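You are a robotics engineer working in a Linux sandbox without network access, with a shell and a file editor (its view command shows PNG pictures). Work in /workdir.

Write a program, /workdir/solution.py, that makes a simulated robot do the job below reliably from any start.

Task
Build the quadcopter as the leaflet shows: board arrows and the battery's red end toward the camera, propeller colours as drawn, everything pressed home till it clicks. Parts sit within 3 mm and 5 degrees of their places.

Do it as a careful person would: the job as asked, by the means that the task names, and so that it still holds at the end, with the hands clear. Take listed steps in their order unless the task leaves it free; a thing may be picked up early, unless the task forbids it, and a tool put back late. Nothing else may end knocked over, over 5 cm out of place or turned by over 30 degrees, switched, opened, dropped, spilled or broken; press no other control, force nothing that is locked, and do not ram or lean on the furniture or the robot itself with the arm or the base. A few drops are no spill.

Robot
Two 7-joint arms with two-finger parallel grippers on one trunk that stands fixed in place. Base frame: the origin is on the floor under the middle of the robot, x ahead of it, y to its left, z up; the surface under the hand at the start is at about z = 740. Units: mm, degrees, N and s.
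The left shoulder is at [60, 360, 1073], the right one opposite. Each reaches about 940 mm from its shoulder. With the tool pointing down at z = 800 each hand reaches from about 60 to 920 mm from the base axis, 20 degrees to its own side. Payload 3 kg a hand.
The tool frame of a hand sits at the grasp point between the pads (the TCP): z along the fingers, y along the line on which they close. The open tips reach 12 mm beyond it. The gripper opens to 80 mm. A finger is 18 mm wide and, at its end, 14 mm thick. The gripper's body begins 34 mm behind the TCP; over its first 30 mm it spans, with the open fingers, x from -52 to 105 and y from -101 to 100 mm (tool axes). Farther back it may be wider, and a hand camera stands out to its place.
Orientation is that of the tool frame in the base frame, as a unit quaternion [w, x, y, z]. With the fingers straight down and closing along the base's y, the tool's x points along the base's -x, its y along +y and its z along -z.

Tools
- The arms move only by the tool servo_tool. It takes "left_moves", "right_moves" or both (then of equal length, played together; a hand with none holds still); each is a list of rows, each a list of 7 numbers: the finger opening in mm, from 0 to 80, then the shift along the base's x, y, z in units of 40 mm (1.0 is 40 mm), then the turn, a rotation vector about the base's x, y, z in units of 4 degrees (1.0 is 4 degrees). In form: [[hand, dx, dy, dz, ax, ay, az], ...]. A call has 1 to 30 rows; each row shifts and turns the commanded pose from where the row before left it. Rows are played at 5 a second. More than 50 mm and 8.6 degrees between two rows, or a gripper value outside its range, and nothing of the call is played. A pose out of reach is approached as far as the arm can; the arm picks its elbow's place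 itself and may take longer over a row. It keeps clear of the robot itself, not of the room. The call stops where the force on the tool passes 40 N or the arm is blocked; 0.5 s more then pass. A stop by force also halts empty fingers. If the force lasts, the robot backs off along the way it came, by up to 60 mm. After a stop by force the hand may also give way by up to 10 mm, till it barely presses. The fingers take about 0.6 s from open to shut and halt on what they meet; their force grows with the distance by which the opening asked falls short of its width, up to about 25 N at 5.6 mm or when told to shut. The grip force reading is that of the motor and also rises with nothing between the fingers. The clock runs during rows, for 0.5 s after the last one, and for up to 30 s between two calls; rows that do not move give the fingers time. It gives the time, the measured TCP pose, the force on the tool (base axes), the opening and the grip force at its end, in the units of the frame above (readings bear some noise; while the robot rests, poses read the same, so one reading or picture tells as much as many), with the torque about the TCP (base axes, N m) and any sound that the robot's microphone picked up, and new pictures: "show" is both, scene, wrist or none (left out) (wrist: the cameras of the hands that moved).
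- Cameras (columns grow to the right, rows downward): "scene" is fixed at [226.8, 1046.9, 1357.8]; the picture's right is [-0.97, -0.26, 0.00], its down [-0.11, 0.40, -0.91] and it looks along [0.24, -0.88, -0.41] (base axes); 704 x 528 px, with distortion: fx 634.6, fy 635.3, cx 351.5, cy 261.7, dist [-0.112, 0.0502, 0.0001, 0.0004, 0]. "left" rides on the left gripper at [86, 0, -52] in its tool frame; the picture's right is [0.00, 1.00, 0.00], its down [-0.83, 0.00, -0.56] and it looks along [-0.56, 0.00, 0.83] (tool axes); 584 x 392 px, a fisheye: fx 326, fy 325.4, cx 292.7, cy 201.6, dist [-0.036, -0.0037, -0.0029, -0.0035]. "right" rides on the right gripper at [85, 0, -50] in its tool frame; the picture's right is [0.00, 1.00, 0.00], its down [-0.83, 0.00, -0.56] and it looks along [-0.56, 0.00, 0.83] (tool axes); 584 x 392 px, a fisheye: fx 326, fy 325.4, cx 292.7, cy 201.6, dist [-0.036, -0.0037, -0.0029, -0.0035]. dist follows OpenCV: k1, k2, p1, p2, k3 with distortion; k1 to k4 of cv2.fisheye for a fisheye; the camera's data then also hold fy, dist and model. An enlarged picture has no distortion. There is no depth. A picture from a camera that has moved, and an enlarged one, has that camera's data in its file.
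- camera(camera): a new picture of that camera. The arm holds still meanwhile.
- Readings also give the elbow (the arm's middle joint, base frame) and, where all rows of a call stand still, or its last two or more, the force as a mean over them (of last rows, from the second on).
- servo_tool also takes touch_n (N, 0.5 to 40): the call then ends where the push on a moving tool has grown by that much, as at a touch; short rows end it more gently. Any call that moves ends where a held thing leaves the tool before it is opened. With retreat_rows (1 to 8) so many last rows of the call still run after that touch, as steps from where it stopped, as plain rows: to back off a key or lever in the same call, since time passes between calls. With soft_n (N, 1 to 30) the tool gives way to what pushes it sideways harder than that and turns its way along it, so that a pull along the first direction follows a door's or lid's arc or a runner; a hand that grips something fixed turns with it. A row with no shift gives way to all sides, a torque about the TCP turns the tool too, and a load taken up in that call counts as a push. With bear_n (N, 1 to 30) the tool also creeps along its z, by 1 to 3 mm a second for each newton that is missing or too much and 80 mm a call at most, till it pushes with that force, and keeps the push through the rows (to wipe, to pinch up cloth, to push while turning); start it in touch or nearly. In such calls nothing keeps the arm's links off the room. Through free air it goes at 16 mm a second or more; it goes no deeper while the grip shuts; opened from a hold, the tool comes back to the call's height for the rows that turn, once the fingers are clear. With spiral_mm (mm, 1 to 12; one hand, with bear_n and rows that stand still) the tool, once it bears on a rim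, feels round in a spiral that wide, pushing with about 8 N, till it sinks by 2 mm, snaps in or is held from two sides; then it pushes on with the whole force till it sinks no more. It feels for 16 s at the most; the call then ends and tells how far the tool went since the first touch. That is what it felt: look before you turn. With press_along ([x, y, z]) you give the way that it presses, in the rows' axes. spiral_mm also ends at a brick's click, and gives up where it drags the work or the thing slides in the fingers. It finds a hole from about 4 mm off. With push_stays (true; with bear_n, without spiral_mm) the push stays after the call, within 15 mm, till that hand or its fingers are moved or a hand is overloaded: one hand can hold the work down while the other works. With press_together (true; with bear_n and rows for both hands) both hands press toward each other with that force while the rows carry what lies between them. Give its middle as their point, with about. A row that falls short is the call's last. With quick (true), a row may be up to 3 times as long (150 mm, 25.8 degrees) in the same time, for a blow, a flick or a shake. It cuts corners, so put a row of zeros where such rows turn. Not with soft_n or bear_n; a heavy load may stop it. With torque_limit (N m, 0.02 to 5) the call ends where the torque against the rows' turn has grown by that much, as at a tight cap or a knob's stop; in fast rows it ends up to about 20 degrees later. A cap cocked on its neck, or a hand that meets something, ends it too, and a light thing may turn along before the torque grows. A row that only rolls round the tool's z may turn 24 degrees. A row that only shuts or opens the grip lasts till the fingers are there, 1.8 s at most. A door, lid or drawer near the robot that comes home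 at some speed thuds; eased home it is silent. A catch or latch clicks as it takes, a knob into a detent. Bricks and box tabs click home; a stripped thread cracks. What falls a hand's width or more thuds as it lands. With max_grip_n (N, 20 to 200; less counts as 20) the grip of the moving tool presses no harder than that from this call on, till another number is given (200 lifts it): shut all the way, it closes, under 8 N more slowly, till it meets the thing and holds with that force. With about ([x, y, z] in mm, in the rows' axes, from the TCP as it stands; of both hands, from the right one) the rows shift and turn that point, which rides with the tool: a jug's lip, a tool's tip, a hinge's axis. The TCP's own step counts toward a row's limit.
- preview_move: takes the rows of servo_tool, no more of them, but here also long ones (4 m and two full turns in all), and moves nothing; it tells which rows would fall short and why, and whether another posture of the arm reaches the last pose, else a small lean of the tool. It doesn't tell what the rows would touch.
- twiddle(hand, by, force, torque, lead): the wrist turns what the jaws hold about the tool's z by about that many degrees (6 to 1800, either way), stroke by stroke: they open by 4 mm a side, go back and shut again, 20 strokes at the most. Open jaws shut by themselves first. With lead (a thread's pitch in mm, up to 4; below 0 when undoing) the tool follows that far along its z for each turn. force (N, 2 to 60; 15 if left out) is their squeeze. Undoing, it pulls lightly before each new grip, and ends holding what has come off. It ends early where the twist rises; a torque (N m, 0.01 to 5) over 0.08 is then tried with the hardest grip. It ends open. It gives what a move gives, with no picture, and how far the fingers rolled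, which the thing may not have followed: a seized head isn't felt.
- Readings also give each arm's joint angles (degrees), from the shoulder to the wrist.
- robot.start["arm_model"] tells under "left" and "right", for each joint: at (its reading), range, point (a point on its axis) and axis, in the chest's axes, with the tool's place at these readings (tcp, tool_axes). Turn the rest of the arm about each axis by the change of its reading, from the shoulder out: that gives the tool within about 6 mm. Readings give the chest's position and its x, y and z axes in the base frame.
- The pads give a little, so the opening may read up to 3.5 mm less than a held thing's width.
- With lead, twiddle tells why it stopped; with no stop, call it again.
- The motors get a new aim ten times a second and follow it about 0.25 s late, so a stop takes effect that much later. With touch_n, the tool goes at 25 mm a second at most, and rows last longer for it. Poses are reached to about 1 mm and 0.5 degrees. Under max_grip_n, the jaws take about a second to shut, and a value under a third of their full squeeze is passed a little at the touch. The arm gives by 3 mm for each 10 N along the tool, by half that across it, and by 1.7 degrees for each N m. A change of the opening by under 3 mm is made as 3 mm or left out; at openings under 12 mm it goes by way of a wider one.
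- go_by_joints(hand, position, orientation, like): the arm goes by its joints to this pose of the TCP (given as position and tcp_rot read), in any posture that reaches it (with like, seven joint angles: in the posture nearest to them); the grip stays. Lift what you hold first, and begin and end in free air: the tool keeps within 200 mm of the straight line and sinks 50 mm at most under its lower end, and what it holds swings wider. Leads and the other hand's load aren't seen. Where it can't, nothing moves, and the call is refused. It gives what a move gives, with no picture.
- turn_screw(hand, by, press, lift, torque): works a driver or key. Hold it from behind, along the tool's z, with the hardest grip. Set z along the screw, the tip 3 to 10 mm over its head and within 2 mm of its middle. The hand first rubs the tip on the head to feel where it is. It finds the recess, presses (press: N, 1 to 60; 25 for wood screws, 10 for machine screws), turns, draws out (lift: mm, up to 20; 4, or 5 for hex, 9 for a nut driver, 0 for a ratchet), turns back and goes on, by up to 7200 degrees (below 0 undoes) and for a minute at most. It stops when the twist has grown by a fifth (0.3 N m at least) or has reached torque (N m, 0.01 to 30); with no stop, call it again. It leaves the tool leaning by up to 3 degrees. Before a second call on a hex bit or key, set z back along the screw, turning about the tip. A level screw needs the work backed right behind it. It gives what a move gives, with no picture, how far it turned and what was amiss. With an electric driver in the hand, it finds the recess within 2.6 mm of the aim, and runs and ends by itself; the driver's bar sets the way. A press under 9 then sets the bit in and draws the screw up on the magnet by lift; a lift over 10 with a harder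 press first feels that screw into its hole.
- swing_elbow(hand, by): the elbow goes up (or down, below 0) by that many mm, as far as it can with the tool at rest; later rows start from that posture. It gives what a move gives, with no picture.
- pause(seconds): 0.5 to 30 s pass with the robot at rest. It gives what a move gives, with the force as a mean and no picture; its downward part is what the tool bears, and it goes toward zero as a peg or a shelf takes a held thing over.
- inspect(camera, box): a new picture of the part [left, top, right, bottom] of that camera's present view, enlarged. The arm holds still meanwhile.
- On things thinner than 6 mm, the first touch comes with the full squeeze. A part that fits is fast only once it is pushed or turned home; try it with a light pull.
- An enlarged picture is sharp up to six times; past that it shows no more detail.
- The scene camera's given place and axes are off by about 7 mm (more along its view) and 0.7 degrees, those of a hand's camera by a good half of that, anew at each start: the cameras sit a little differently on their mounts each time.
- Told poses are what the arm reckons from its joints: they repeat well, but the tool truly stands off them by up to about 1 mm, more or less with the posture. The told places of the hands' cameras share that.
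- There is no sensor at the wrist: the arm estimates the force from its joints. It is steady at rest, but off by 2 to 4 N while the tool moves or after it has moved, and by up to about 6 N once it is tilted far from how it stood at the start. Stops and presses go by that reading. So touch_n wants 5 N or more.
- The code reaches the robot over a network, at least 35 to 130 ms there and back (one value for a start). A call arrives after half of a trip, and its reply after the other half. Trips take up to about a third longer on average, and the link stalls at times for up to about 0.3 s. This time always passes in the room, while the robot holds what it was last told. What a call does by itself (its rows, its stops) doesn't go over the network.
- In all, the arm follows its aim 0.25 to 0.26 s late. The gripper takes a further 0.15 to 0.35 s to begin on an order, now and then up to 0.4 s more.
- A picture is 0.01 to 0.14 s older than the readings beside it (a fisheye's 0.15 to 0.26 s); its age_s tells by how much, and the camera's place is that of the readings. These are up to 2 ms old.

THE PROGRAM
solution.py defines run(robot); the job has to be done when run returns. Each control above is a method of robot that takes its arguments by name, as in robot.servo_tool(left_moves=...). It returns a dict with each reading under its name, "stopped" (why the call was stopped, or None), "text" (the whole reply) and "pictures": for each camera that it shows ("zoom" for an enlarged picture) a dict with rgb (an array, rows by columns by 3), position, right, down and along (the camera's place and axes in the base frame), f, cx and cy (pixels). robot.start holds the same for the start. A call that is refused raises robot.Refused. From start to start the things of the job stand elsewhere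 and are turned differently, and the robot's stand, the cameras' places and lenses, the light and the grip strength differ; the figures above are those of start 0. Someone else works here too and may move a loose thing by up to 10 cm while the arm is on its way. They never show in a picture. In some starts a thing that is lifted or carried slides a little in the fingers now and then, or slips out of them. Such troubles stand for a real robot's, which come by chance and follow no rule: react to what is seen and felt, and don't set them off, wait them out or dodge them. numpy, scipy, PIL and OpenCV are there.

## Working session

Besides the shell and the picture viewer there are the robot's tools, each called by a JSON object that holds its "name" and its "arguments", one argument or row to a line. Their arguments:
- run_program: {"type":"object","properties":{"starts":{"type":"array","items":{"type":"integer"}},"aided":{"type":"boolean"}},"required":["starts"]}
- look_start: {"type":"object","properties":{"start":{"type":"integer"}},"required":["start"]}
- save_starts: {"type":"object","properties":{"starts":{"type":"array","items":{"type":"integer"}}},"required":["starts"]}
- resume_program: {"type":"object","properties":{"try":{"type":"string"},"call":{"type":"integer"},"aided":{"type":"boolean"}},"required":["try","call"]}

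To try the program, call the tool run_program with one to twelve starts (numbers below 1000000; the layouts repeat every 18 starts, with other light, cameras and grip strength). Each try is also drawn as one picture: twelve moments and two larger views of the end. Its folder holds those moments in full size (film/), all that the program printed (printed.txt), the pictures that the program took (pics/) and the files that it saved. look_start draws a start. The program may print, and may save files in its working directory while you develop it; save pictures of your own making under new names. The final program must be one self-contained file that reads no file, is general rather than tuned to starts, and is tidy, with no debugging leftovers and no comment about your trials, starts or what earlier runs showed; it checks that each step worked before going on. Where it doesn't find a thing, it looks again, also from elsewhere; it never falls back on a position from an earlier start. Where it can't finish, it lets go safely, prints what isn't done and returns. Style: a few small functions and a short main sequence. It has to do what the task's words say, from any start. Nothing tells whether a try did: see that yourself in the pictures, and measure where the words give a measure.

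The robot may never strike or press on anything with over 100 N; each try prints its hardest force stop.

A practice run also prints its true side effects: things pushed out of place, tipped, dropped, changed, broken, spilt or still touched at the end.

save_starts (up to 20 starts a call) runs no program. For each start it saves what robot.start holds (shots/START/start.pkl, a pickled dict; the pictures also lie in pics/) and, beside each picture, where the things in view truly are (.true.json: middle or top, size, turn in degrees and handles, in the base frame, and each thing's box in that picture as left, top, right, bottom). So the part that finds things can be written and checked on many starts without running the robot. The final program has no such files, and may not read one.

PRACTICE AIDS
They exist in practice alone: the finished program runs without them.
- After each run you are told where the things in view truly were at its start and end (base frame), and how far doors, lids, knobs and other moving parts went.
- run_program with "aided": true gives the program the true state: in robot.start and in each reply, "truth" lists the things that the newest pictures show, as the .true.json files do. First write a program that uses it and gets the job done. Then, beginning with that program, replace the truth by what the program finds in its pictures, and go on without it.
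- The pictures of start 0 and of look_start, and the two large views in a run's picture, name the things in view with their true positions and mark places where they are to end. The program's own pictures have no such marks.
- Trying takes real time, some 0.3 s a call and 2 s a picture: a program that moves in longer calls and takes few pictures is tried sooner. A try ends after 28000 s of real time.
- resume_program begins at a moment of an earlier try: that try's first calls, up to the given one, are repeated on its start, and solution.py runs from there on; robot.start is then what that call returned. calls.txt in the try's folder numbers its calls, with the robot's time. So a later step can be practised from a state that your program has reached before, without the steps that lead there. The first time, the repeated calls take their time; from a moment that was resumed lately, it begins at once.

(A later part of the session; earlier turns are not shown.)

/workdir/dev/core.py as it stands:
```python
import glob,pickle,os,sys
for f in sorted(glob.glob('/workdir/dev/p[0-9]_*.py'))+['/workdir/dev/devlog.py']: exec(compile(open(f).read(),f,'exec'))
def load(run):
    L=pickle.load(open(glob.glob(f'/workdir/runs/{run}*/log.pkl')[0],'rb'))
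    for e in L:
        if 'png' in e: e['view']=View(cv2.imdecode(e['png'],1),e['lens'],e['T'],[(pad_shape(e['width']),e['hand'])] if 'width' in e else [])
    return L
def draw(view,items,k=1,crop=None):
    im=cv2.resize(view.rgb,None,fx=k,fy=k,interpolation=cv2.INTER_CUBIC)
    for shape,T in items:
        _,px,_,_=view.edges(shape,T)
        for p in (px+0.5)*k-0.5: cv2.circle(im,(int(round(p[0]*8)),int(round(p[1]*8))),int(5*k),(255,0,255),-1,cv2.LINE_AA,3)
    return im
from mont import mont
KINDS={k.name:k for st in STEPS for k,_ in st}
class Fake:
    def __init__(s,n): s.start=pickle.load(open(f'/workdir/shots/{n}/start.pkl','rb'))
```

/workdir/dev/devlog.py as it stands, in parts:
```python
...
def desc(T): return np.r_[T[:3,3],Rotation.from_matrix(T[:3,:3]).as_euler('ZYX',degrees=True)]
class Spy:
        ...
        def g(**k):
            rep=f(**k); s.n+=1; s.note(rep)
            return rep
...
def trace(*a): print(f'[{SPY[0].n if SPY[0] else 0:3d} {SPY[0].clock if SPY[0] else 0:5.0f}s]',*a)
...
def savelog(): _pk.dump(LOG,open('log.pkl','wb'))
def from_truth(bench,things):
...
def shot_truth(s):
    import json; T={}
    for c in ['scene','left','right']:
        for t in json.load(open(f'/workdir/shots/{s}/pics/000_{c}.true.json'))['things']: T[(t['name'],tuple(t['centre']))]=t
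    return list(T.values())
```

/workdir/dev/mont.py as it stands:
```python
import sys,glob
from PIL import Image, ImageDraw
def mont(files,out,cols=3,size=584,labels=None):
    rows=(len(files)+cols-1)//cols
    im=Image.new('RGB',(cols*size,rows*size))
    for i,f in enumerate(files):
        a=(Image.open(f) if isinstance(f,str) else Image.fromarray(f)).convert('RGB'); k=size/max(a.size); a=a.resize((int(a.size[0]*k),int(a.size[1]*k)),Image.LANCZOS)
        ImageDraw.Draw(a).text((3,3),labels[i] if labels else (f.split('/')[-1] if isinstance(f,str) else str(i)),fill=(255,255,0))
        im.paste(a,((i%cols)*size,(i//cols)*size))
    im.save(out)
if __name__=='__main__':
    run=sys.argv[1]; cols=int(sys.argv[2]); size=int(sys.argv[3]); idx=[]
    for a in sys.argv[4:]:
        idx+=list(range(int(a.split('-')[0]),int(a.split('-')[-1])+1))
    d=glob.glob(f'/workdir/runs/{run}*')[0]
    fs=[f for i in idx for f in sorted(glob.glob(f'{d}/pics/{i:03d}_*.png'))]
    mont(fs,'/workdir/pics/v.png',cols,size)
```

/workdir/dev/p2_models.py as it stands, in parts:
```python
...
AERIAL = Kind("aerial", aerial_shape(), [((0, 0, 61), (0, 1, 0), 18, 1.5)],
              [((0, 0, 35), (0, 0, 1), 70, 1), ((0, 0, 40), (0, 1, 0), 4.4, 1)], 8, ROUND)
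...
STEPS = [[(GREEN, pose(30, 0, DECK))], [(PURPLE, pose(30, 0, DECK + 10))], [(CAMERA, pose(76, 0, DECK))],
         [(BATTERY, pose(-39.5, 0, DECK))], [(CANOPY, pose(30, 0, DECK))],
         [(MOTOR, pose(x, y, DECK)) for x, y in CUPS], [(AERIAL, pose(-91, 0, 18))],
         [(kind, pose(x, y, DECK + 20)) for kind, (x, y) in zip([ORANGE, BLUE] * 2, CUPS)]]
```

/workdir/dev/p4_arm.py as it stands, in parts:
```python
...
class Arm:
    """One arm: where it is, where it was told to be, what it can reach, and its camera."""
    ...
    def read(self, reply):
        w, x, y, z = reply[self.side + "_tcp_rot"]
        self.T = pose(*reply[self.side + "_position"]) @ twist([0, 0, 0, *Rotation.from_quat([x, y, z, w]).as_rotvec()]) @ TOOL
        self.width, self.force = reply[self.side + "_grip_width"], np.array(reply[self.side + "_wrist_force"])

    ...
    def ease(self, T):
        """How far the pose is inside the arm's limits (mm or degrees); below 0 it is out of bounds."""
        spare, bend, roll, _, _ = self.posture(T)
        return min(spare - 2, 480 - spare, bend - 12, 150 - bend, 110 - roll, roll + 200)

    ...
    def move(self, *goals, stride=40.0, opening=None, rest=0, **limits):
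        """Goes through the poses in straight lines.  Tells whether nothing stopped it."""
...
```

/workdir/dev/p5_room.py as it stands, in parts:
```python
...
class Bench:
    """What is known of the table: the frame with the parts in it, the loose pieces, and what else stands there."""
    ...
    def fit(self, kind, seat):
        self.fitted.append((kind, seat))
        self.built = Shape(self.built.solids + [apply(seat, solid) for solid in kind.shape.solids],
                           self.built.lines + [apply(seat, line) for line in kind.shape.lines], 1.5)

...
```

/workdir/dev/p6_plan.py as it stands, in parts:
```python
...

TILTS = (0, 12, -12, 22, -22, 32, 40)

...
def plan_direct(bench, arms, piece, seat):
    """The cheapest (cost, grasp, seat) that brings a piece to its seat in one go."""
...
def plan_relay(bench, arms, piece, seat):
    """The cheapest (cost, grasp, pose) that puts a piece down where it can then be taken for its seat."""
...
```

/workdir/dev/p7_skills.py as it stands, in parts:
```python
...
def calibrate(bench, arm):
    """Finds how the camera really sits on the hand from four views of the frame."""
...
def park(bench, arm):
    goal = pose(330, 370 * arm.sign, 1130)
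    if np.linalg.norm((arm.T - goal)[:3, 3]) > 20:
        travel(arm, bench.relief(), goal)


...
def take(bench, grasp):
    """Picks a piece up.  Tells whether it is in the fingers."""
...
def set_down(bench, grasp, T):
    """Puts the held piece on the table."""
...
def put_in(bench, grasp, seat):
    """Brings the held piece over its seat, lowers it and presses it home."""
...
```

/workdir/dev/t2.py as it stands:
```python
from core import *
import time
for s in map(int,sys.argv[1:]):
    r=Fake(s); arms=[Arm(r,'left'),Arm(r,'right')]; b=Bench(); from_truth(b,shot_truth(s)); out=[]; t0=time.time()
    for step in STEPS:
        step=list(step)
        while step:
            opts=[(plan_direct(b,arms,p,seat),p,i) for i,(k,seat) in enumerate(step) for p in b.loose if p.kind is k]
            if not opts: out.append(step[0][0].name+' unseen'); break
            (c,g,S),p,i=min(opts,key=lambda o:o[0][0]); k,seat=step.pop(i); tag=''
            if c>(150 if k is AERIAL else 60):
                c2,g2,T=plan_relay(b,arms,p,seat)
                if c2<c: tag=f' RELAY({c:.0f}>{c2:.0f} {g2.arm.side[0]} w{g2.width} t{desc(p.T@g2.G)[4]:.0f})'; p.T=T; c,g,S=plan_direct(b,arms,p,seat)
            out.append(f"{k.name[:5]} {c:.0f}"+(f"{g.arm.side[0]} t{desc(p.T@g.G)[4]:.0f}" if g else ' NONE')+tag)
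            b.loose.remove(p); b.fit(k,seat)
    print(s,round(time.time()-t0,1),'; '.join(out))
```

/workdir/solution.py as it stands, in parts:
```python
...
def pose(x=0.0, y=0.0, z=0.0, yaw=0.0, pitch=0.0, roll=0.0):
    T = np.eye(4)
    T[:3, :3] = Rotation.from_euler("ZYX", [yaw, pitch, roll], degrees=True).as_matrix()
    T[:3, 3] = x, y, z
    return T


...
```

```bash
cd /workdir/dev
python3 - <<'E'
from core import *
r=Fake(7); m=r.start['arm_model']['left']
for k,v in m.items(): print(k,v)
print(r.start['left_joint angles'])
E
grep -h -i "prev\|reach" /workdir/runs/00[1-6]*/printed.txt | head; cat /workdir/runs/006*/printed.txt | head -30
```

```text
at [4.53, -15.93, 5.36, 147.85, 1.99, 47.99, 8.34]
range [[-164.0, 164.0], [-99.0, 99.0], [-164.0, 164.0], [6.0, 174.0], [-164.0, 164.0], [-33.0, 179.0], [-209.0, 119.0]]
point [[60.0, 360.0, 0.0], [60.0, 360.0, 0.0], [-26.5, 366.9, 303.9], [51.6, 352.9, 326.4], [388.3, 300.6, 131.0], [388.3, 300.6, 131.0], [475.4, 287.8, 24.0]]
axis [[0.0, 0.0, -1.0], [0.079, 0.9969, 0.0], [0.2737, -0.0217, -0.9616], [0.1681, 0.9854, 0.0256], [-0.7357, 0.1081, 0.6687], [0.1453, 0.9894, -0.0002], [-0.0008, 0.0003, 1.0]]
slides [False, False, False, False, False, False, False]
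tcp [475.5, 287.7, -76.0]
tool_axes [[-1.0, 0.0002, -0.0008], [0.0002, 1.0, -0.0003], [0.0008, -0.0003, -1.0]]
[4.5, -15.9, 5.4, 147.8, 2.0, 48.0, 8.3]
[840, -360, 760] 0 every row is in reach
[850, -360, 760] 0 every row is in reach
[860, -360, 760] 0 every row is in reach
[870, -360, 760] 0 right hand would fall short: row 1 (row 1: the arm is stretched; short by 13.0 mm and 0.0 degrees; no clear posture reaches the last pose from here; it does with the tool turned by [0.0, -30.0, 0.0] degrees about the base axes)
[900, -360, 760] -20 every row is in reach
[920, -360, 760] -20 every row is in reach
[940, -360, 760] -40 every row is in reach
[950, -360, 760] -50 every row is in reach
[280, -300, 760] 0 every row is in reach
[330, -300, 760] -20 every row is in reach
left 0 15 [159.94  65.12  -0.03] 53.115066044892956
    None [15.6, 25.3, 9.1, 104.9, -3.9, 65.4, 2.4] [-0.1   0.72 -0.83 -0.18  0.24 -0.2 ]
left 70 0 [223.33  41.96  74.97] 29.961573477664935
    None [28.4, 18.0, 0.6, 120.2, -0.7, 41.8, 75.6] [-0.29 -0.   -0.37  0.01 -0.36 -0.03]
left -10 -15 [347.24  12.59 -22.39] 0.5904023894393866
    None [7.6, 8.3, 14.5, 145.3, 5.6, 12.3, -17.7] [-0.1  -1.08 -1.27 -0.04  0.06 -0.12]
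left -85 0 [208.77  43.14 -90.16] 31.143988763114244
    None [-0.8, 21.4, 20.3, 116.7, -10.7, 43.7, -82.9] [-0.62 -0.19 -1.17 -0.    0.07 -0.09]
right 0 15 [33.44 82.75 -0.01] 31.436086876876402
    None [37.1, 50.5, 6.7, 61.9, -5.1, 83.0, 2.1] [-0.66 -0.07 -0.67  0.13  0.13 -0.08]
right 70 0 [96.77 54.9  74.08] 35.917030745528905
    None [48.6, 38.2, -4.2, 87.2, 3.1, 54.5, 72.5] [ 0.65  0.74 -1.03 -0.05 -0.08  0.14]
right -10 -15 [221.1   22.13 -18.24] 10.130327558553464
    None [26.0, 24.6, 13.2, 119.7, -5.2, 21.6, -9.1] [ 0.17 -0.1  -1.54 -0.17 -0.27 -0.01]
right -85 0 [ 82.58  56.87 -89.25] 44.87256899023878
    None [18.5, 43.8, 24.5, 81.6, -19.8, 59.0, -78.8] [ 0.29  0.56 -1.03 -0.08  0.21  0.15]
```

```bash
cd /workdir/dev
sed -i 's/return min(spare - 2, 480 - spare, bend - 12, 150 - bend, 110 - roll, roll + 200)/return min(spare - 2, 480 - spare, 3 * min(bend - 11, 150 - bend, 111 - roll, roll + 201))/; s/How far the pose is inside the arm.s limits (mm or degrees)/How far the pose is inside the arm'"'"'s limits/' p4_arm.py
sed -i 's/TILTS = (0, 12, -12, 22, -22, 32, 40)/TILTS = (0, 12, -12, 21, -21, -27, 32, 40)/' p6_plan.py
python3 t2.py 7 1 8 9 10 11 12 13 14 15 16 17
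cat > e6.py <<'E'


def run(robot):
    robot=Spy(robot); arms=[Arm(robot,'left'),Arm(robot,'right')]; b=Bench()
    try:
        from_truth(b,shot_truth(7))
        for a in arms: a.move(pose(*a.T[:2,3],1120),pose(330,a.sign*370,1130))
        for a in arms: calibrate(b,a); park(b,a)
        def use(arm):
            for a in arms:
                if a is not arm: park(b,a)
        for step in STEPS:
            step=list(step)
            while step:
                opts=[(plan_direct(b,arms,p,seat),p,i) for i,(k,seat) in enumerate(step) for p in b.loose if p.kind is k]
                (c,g,S),p,i=min(opts,key=lambda o:o[0][0]); k,seat=step.pop(i)
                if c>(150 if k is AERIAL else 60):
                    c2,g2,T=plan_relay(b,arms,p,seat)
                    if c2<c:
                        trace('== relay',k.name,g2.arm.side,desc(p.T@g2.G),desc(T)); use(g2.arm); trace('take',take(b,g2)); set_down(b,g2,T); c,g,S=plan_direct(b,arms,p,seat)
                trace('==',k.name,round(c),g.arm.side,desc(p.T@g.G),desc(b.frame@S@g.G)); use(g.arm)
                ok=take(b,g); trace('take',ok,g.arm.width)
                if ok: trace('put',put_in(b,g,S))
                b.loose.remove(p); b.fit(k,S)
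        use(None)
    finally: savelog()
E
cat > mk.sh <<'E'
#!/bin/bash
cd /workdir/dev; cat p[0-9]_*.py devlog.py $1 > ../solution.py; python3 -c "import ast;ast.parse(open('/workdir/solution.py').read())"
E
chmod +x mk.sh; ./mk.sh e6.py
```

```text
7 7.1 green 16l t0; purpl 15l t0; camer 12r t-12; batte 12l t12; canop 18r t0; motor 0r t0; motor 0r t0; motor 0r t0; motor 35l t-21; aeria 130l t32; blue  14l t0; orang 14l t0; blue  26l t12; orang 31l t-12
1 7.2 green 18l t0; purpl 29r t0; camer 12r t0; batte 18r t12; canop 15r t0; motor 0r t0; motor 0l t0; motor 10r t12; motor 38l t-21; aeria inf NONE; blue  13l t0; orang 14r t0; orang 22l t12; blue  54r t-12
8 8.0 green 18l t0; purpl inf NONE; camer 6l t0; batte 15l t-12; canop 21r t0; motor 0l t0; motor 0l t0; motor 0r t0; motor 35r t-21; aeria 114l t40 RELAY(inf>138 l w18 t0); blue  16l t0; orang 17l t0; orang 23r t12; blue  24r t12
9 6.2 green 15l t0; purpl 48r t21; camer 25r t12; batte 12r t12; canop 21r t0; motor 0l t0; motor 1r t0; motor 9r t12; motor 9l t12; aeria 116r t40; blue  13l t0; orang 13l t0; orang 24r t12; blue  25r t12
10 8.4 green 15r t0; purpl 24r t12; camer 6l t0; batte 20l t12; canop 16r t0; motor 0l t0; motor 1l t0; motor 5l t0; motor 9l t12; aeria 114l t40 RELAY(164>137 l w18 t0); blue  14r t0; orang 21r t-12; orang 21r t12; blue  43l t-12
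11 7.0 green 17l t0; purpl 12l t0; camer 4l t0; batte 11r t0; canop 14l t0 RELAY(inf>63 l w57 t0); motor 0l t0; motor 0r t0; motor 0r t0; motor 9l t12; aeria 114l t40; orang 12r t0; blue  12l t0; orang 25l t-12; blue  44l t-12
12 7.5 green 16l t0 RELAY(inf>101 l w38 t12); purpl 14l t0; camer 5l t0; batte 3l t0; canop 15r t0; motor 0r t0; motor 0r t0; motor 0l t0; motor 9r t12; aeria 114r t40 RELAY(247>146 l w18 t12); blue  12l t0; orang 12l t0; blue  22l t12; orang 22l t12
13 6.9 green 26l t12; purpl 18l t0; camer 6r t0; batte 3r t0; canop 21r t12; motor 0l t0; motor 0r t0; motor 1l t0; motor 9r t-12; aeria 114l t40 RELAY(164>137 l w18 t0); blue  12r t0; orang 12r t0; blue  22l t12; orang 24l t12
14 5.4 green 17l t0; purpl 23r t0; camer 13r t12; batte 15r t12; canop 26r t12; motor 0l t0; motor 0r t0; motor 2r t0; motor 11l t-12; aeria 113r t40 RELAY(inf>246 l w4.4 t32); blue  16r t0; orang 17r t0; orang 26l t-12; blue  33l t12
15 7.2 green 15l t0 RELAY(116>61 r w38 t-12); purpl 13l t0; camer 4r t0; batte 5l t0; canop 24r t12; motor 0l t0; motor 0r t0; motor 1r t0; motor 24l t-12; aeria 146l t-27; orang 13r t0; blue  13r t0; blue  22l t12; orang 23l t12
16 7.4 green 17r t0; purpl 27r t12; camer 2l t0; batte 5l t0; canop 14l t0; motor 0r t0; motor 1r t0; motor 9l t0; motor 12l t-12; aeria 114l t40; blue  14r t0; blue  21l t12; orang 23l t-12; orang 24l t12
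17 8.0 green 17l t0; purpl 25r t12; camer 6l t0; batte 20r t-12; canop 26r t12; motor 0r t0; motor 0r t0; motor 1r t0; motor 9r t-12; aeria 114l t40 RELAY(240>153 l w18 t0); orang 15l t0; blue  16l t0; orang 24r t12; blue  25r t12
```

{"name": "run_program", "arguments": {
  "starts": [7]
}}

```text
start 7: the program crashed; ended at 84 s after 42 calls; force stops 0; side effects: quad frame is still touched; quad esc is still touched; picture: runs/008_start7/film.png
truly, at the start (base frame, mm): quadcopter frame middle [611.0, 116.0, 760.0], turned 167.0 degrees; green motor board middle [452.0, -18.0, 745.0], turned 57.0 degrees; purple flight board middle [416.0, -89.0, 745.0], turned 112.0 degrees; black camera middle [804.0, -101.0, 751.0], turned 58.0 degrees; yellow flight battery middle [523.0, 303.0, 750.0], turned 169.0 degrees; red canopy middle [598.0, -303.0, 755.0], turned -21.0 degrees; white aerial middle [775.0, 187.0, 747.0], turned -11.0 degrees; quadcopter motor middle [398.0, 117.0, 754.0], turned 39.0 degrees; quadcopter motor middle [391.0, 278.0, 754.0], turned 152.0 degrees; quadcopter motor middle [525.0, -331.0, 754.0], turned -64.0 degrees; quadcopter motor middle [447.0, 283.0, 754.0], turned -134.0 degrees; orange propeller middle [525.0, -104.0, 768.0], turned -85.0 degrees; orange propeller middle [631.0, 375.0, 768.0], turned -108.0 degrees; blue propeller middle [580.0, -103.0, 768.0], turned -86.0 degrees; blue propeller middle [684.0, 363.0, 768.0], turned -105.0 degrees; short peg board middle [553.0, -103.0, 755.0], turned -89.0 degrees
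truly, at the end (base frame, mm): quadcopter frame middle [612.0, 116.0, 760.0], turned 167.0 degrees; green motor board middle [579.0, 123.0, 761.0], turned 166.0 degrees; purple flight board middle [416.0, -89.0, 745.0], turned 112.0 degrees; black camera middle [804.0, -101.0, 751.0], turned 58.0 degrees; yellow flight battery middle [523.0, 303.0, 750.0], turned 169.0 degrees; red canopy middle [598.0, -303.0, 755.0], turned -21.0 degrees; white aerial middle [775.0, 187.0, 747.0], turned -11.0 degrees; quadcopter motor middle [398.0, 117.0, 754.0], turned 39.0 degrees; quadcopter motor middle [391.0, 278.0, 754.0], turned 152.0 degrees; quadcopter motor middle [525.0, -331.0, 754.0], turned -64.0 degrees; quadcopter motor middle [447.0, 283.0, 754.0], turned -134.0 degrees; orange propeller middle [525.0, -104.0, 768.0], turned -85.0 degrees; orange propeller middle [631.0, 375.0, 768.0], turned -108.0 degrees; blue propeller middle [580.0, -103.0, 768.0], turned -86.0 degrees; blue propeller middle [684.0, 363.0, 768.0], turned -105.0 degrees; short peg board middle [553.0, -103.0, 755.0], turned -89.0 degrees

[ 15    38s]    calib 0.83 [ 1.92 -0.74 -2.95  0.14  0.06 -0.14]
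[ 17    42s]    calib 0.83 [ 0.55  0.36 -3.39  0.11 -0.14 -0.11]
[ 19    46s]    calib 0.81 [-1.25  0.35 -3.09  0.07 -0.11 -0.  ]
[ 19    46s] calibrated right 4 [ 0.8   3.27 -1.29  0.05 -0.12 -0.05  0.23 -0.5  -0.15  0.07] 0.1459964132218102
[ 20    52s] == green board 16 left [ 452.   -18.   755.4 -123.     0.     0. ] [577.88 123.94 771.49 -13.58   0.     0.  ]
[ 22    57s]    piece green board 0.92 [-1.19 -0.53  0.04  0.1   0.02 -0.03]
[ 27    64s] take True 36.6
[ 29    69s]    load green board 0.84 [ 1.04 -0.18  0.17 -0.05  0.13  0.06]
[ 30    69s]    frame 0.85 [-0.46  0.3   0.2   0.3   0.02  0.  ]
[ 34    72s]    load green board 0.83 [ 0.    0.01 -0.03  0.   -0.06  0.01]
[ 35    72s]    frame 0.85 [-0.02  0.22 -0.05 -0.41  0.01 -0.01]
[ 38    78s]     l {'touch_n': 7} d [0.68 0.07 0.16] miss [0.64 0.23 1.16] F [-0.2 -1.6  2.6] w 36.6 []
[ 39    80s]     l {'bear_n': 14} d [ 0.88 -0.03  0.16] miss [0.86 0.18 1.16] F [-1.9  0.4 14.2] w 36.6 []
[ 40    82s]     l {'bear_n': 20} d [ 0.98 -0.13  0.06] miss [ 0.12 -0.07 -0.1 ] F [-4.5  1.7 20.8] w 36.6 []
[ 41    84s]     l {'bear_n': 26} d [ 1.18 -0.23  0.06] miss [ 0.22 -0.05  0.  ] F [-5.9  2.4 25.8] w 36.6 []
Traceback (most recent call last):
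  File "solution.py", line 925, in run
    if ok: trace('put',put_in(b,g,S))
                       ~~~~~~^^^^^^^
  File "solution.py", line 852, in put_in
    clicked = "snap" in arm.sounds or clicks(arm, (14, 20, 26, 32))
                                      ~~~~~~^^^^^^^^^^^^^^^^^^^^^^^
  File "solution.py", line 835, in clicks
    arm.bear(force)
    ~~~~~~~~^^^^^^^
  File "solution.py", line 481, in bear
    self.move(rest=8, bear_n=force, press_along=[0, 0, -1], **options)
    ~~~~~~~~~^^^^^^^^^^^^^^^^^^^^^^^^^^^^^^^^^^^^^^^^^^^^^^^^^^^^^^^^^
  File "solution.py", line 456, in move
    reply = self.robot.servo_tool(**{self.side + "_moves": rows[first:first + 30]}, **limits)
  File "solution.py", line 873, in g
    rep=f(**k); s.n+=1; s.note(rep)
Refused: 32 is not a number from 1 to 30
```

```bash
cd /workdir/dev
sed -i 's/clicks(arm, (14, 20, 26, 32))/clicks(arm, (14, 20, 26, 30) if kind is not GREEN else (18,))/' p7_skills.py; ./mk.sh e6.py
```

```text
(no output)
```

{"name": "run_program", "arguments": {
  "starts": [7]
}}

```text
start 7: the program ran to its end; ended at 507 s after 300 calls; force stops 1, the hardest at 44 N; side effects: quad prop0 is still touched; picture: runs/009_start7/film.png
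truly, at the start (base frame, mm): quadcopter frame middle [611.0, 116.0, 760.0], turned 167.0 degrees; green motor board middle [452.0, -18.0, 745.0], turned 57.0 degrees; purple flight board middle [416.0, -89.0, 745.0], turned 112.0 degrees; black camera middle [804.0, -101.0, 751.0], turned 58.0 degrees; yellow flight battery middle [523.0, 303.0, 750.0], turned 169.0 degrees; red canopy middle [598.0, -303.0, 755.0], turned -21.0 degrees; white aerial middle [775.0, 187.0, 747.0], turned -11.0 degrees; quadcopter motor middle [398.0, 117.0, 754.0], turned 39.0 degrees; quadcopter motor middle [391.0, 278.0, 754.0], turned 152.0 degrees; quadcopter motor middle [525.0, -331.0, 754.0], turned -64.0 degrees; quadcopter motor middle [447.0, 283.0, 754.0], turned -134.0 degrees; orange propeller middle [525.0, -104.0, 768.0], turned -85.0 degrees; orange propeller middle [631.0, 375.0, 768.0], turned -108.0 degrees; blue propeller middle [580.0, -103.0, 768.0], turned -86.0 degrees; blue propeller middle [684.0, 363.0, 768.0], turned -105.0 degrees; short peg board middle [553.0, -103.0, 755.0], turned -89.0 degrees
truly, at the end (base frame, mm): quadcopter frame middle [590.0, 161.0, 760.0], turned 166.0 degrees; green motor board middle [557.0, 169.0, 761.0], turned 166.0 degrees; purple flight board middle [557.0, 169.0, 771.0], turned 166.0 degrees; black camera middle [643.0, -78.0, 751.0], turned 89.0 degrees; yellow flight battery middle [651.0, 107.0, 760.0], turned 167.0 degrees; red canopy middle [571.0, 107.0, 765.0], turned 175.0 degrees; white aerial middle [775.0, 187.0, 747.0], turned -11.0 degrees; quadcopter motor middle [460.0, 68.0, 754.0], turned 39.0 degrees; quadcopter motor middle [543.0, 209.0, 771.0], turned 124.0 degrees; quadcopter motor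 middle [700.0, 181.0, 755.0], turned -79.0 degrees; quadcopter motor middle [664.0, 19.0, 755.0], turned -150.0 degrees; orange propeller middle [329.0, 374.0, 1122.0], turned 17.0 degrees; orange propeller middle [631.0, 375.0, 768.0], turned -108.0 degrees; blue propeller middle [570.0, 229.0, 754.0], turned -14.0 degrees; blue propeller middle [684.0, 363.0, 768.0], turned -105.0 degrees
.52] miss [ 0.22 -0.02 -0.2 ] F [ 0.2 -0.9 27. ] w 13.7 []
[268   446s]     l {'bear_n': 30} d [ 3.67 -0.79  3.52] miss [0. 0. 0.] F [-0.7 -0.5 29.9] w 13.7 []
[269   448s]     l {} d [ 3.97 -0.69  2.52] miss [ 0.23  0.2  -1.  ] F [-0.2 -1.1  0.1] w 22.6 []
[270   450s]     l {} d [-0.43  0.01 31.82] miss [ -4.17  -1.   -13.67] F [-0.2 -1.2  0.3] w 22.6 []
[271   450s]    frame 0.3 [ -1.97 -12.25   0.19   9.5    0.18  -0.01]
[272   450s]    seat blue propeller 0.34 [ 0.23 -0.03  1.61  2.   -1.73 -0.27]
[272   450s] put False
[272   450s] == orange propeller 14 left [ 525.  -104.   777.4  -94.     0.     0. ] [515.55  53.65 789.19 -22.62  -0.05  -0.03]
[274   458s]    piece orange propeller 0.84 [ 1.01 -0.17  0.48 -0.14 -0.08  0.01]
[279   464s] take True 14.1
[281   468s]    load orange propeller 0.77 [-1.74 -0.37  0.22 -0.01 -0.06  0.22]
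[282   468s]    frame 0.34 [-54.72  -4.96  -0.37   2.65  -0.08  -0.01]
[284   472s]    load orange propeller 0.78 [ 0.02  0.01 -0.01  0.04 -0.02  0.1 ]
[285   472s]    frame 0.34 [-109.1   -74.77   -0.52   -6.17   -0.18    0.38]
[287   479s]     l {'touch_n': 7} d [ 0.83 -0.02 -1.4 ] miss [ 0.78  0.3  -0.4 ] F [ 0.1 -0.4  0.5] w 14.1 []
[288   481s]     l {'bear_n': 14} d [  0.53  -0.62 -29.7 ] miss [  0.72  -0.22 -28.71] F [-0.8  0.3 11.5] w 13.7 []
[289   483s]     l {'bear_n': 20} d [  1.93  -2.02 -30.5 ] miss [ 1.83 -0.75 -0.81] F [-1.4 -1.6 19. ] w 13.7 []
[290   485s]     l {'bear_n': 26} d [  2.73  -1.62 -35.6 ] miss [ 0.53  0.71 -5.1 ] F [-2.4  0.8 24.5] w 13.7 []
[291   488s]     l {'bear_n': 30} d [  2.83  -1.72 -35.7 ] miss [ 0.13 -0.06 -0.1 ] F [-4.4  0.4 29.3] w 13.7 []
[292   490s]     l {} d [  2.63  -1.42 -35.5 ] miss [-0.3  0.2  0.2] F [-1.4 -0.9  1.8] w 22.9 []
[293   491s]     l {} d [-0.07  0.58 -6.6 ] miss [ -3.79   0.67 -12.86] F [-0.3 -2.6 -0.8] w 22.9 []
[294   491s]    frame 0.3 [-78.89 -57.18   0.29  -5.68   0.09   0.07]
[295   491s]    seat orange propeller 0.28 [-0.25 -0.37 -1.5   0.51 -0.1  -0.42]
[295   491s] put False
[295   491s] == blue propeller 26 left [683.93 362.38 779.01 -96.    12.    -0.  ] [660.71  18.39 790.92 175.39  12.04   0.04]
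[297   499s]    piece blue propeller 0.42 [ 0.92  0.24  0.12 -0.17 -0.02 -0.01]
[297   499s] take False 25.9
[297   499s] == orange propeller 31 left [ 631.28  375.56  779.01 -117.    -12.      0.  ] [699.37 177.96 790.82 -22.61 -12.05  -0.03]
[299   502s]    piece orange propeller 0.53 [ 0.96 -0.4   0.2   0.25 -0.03  0.03]
[299   502s] take False 25.9
```

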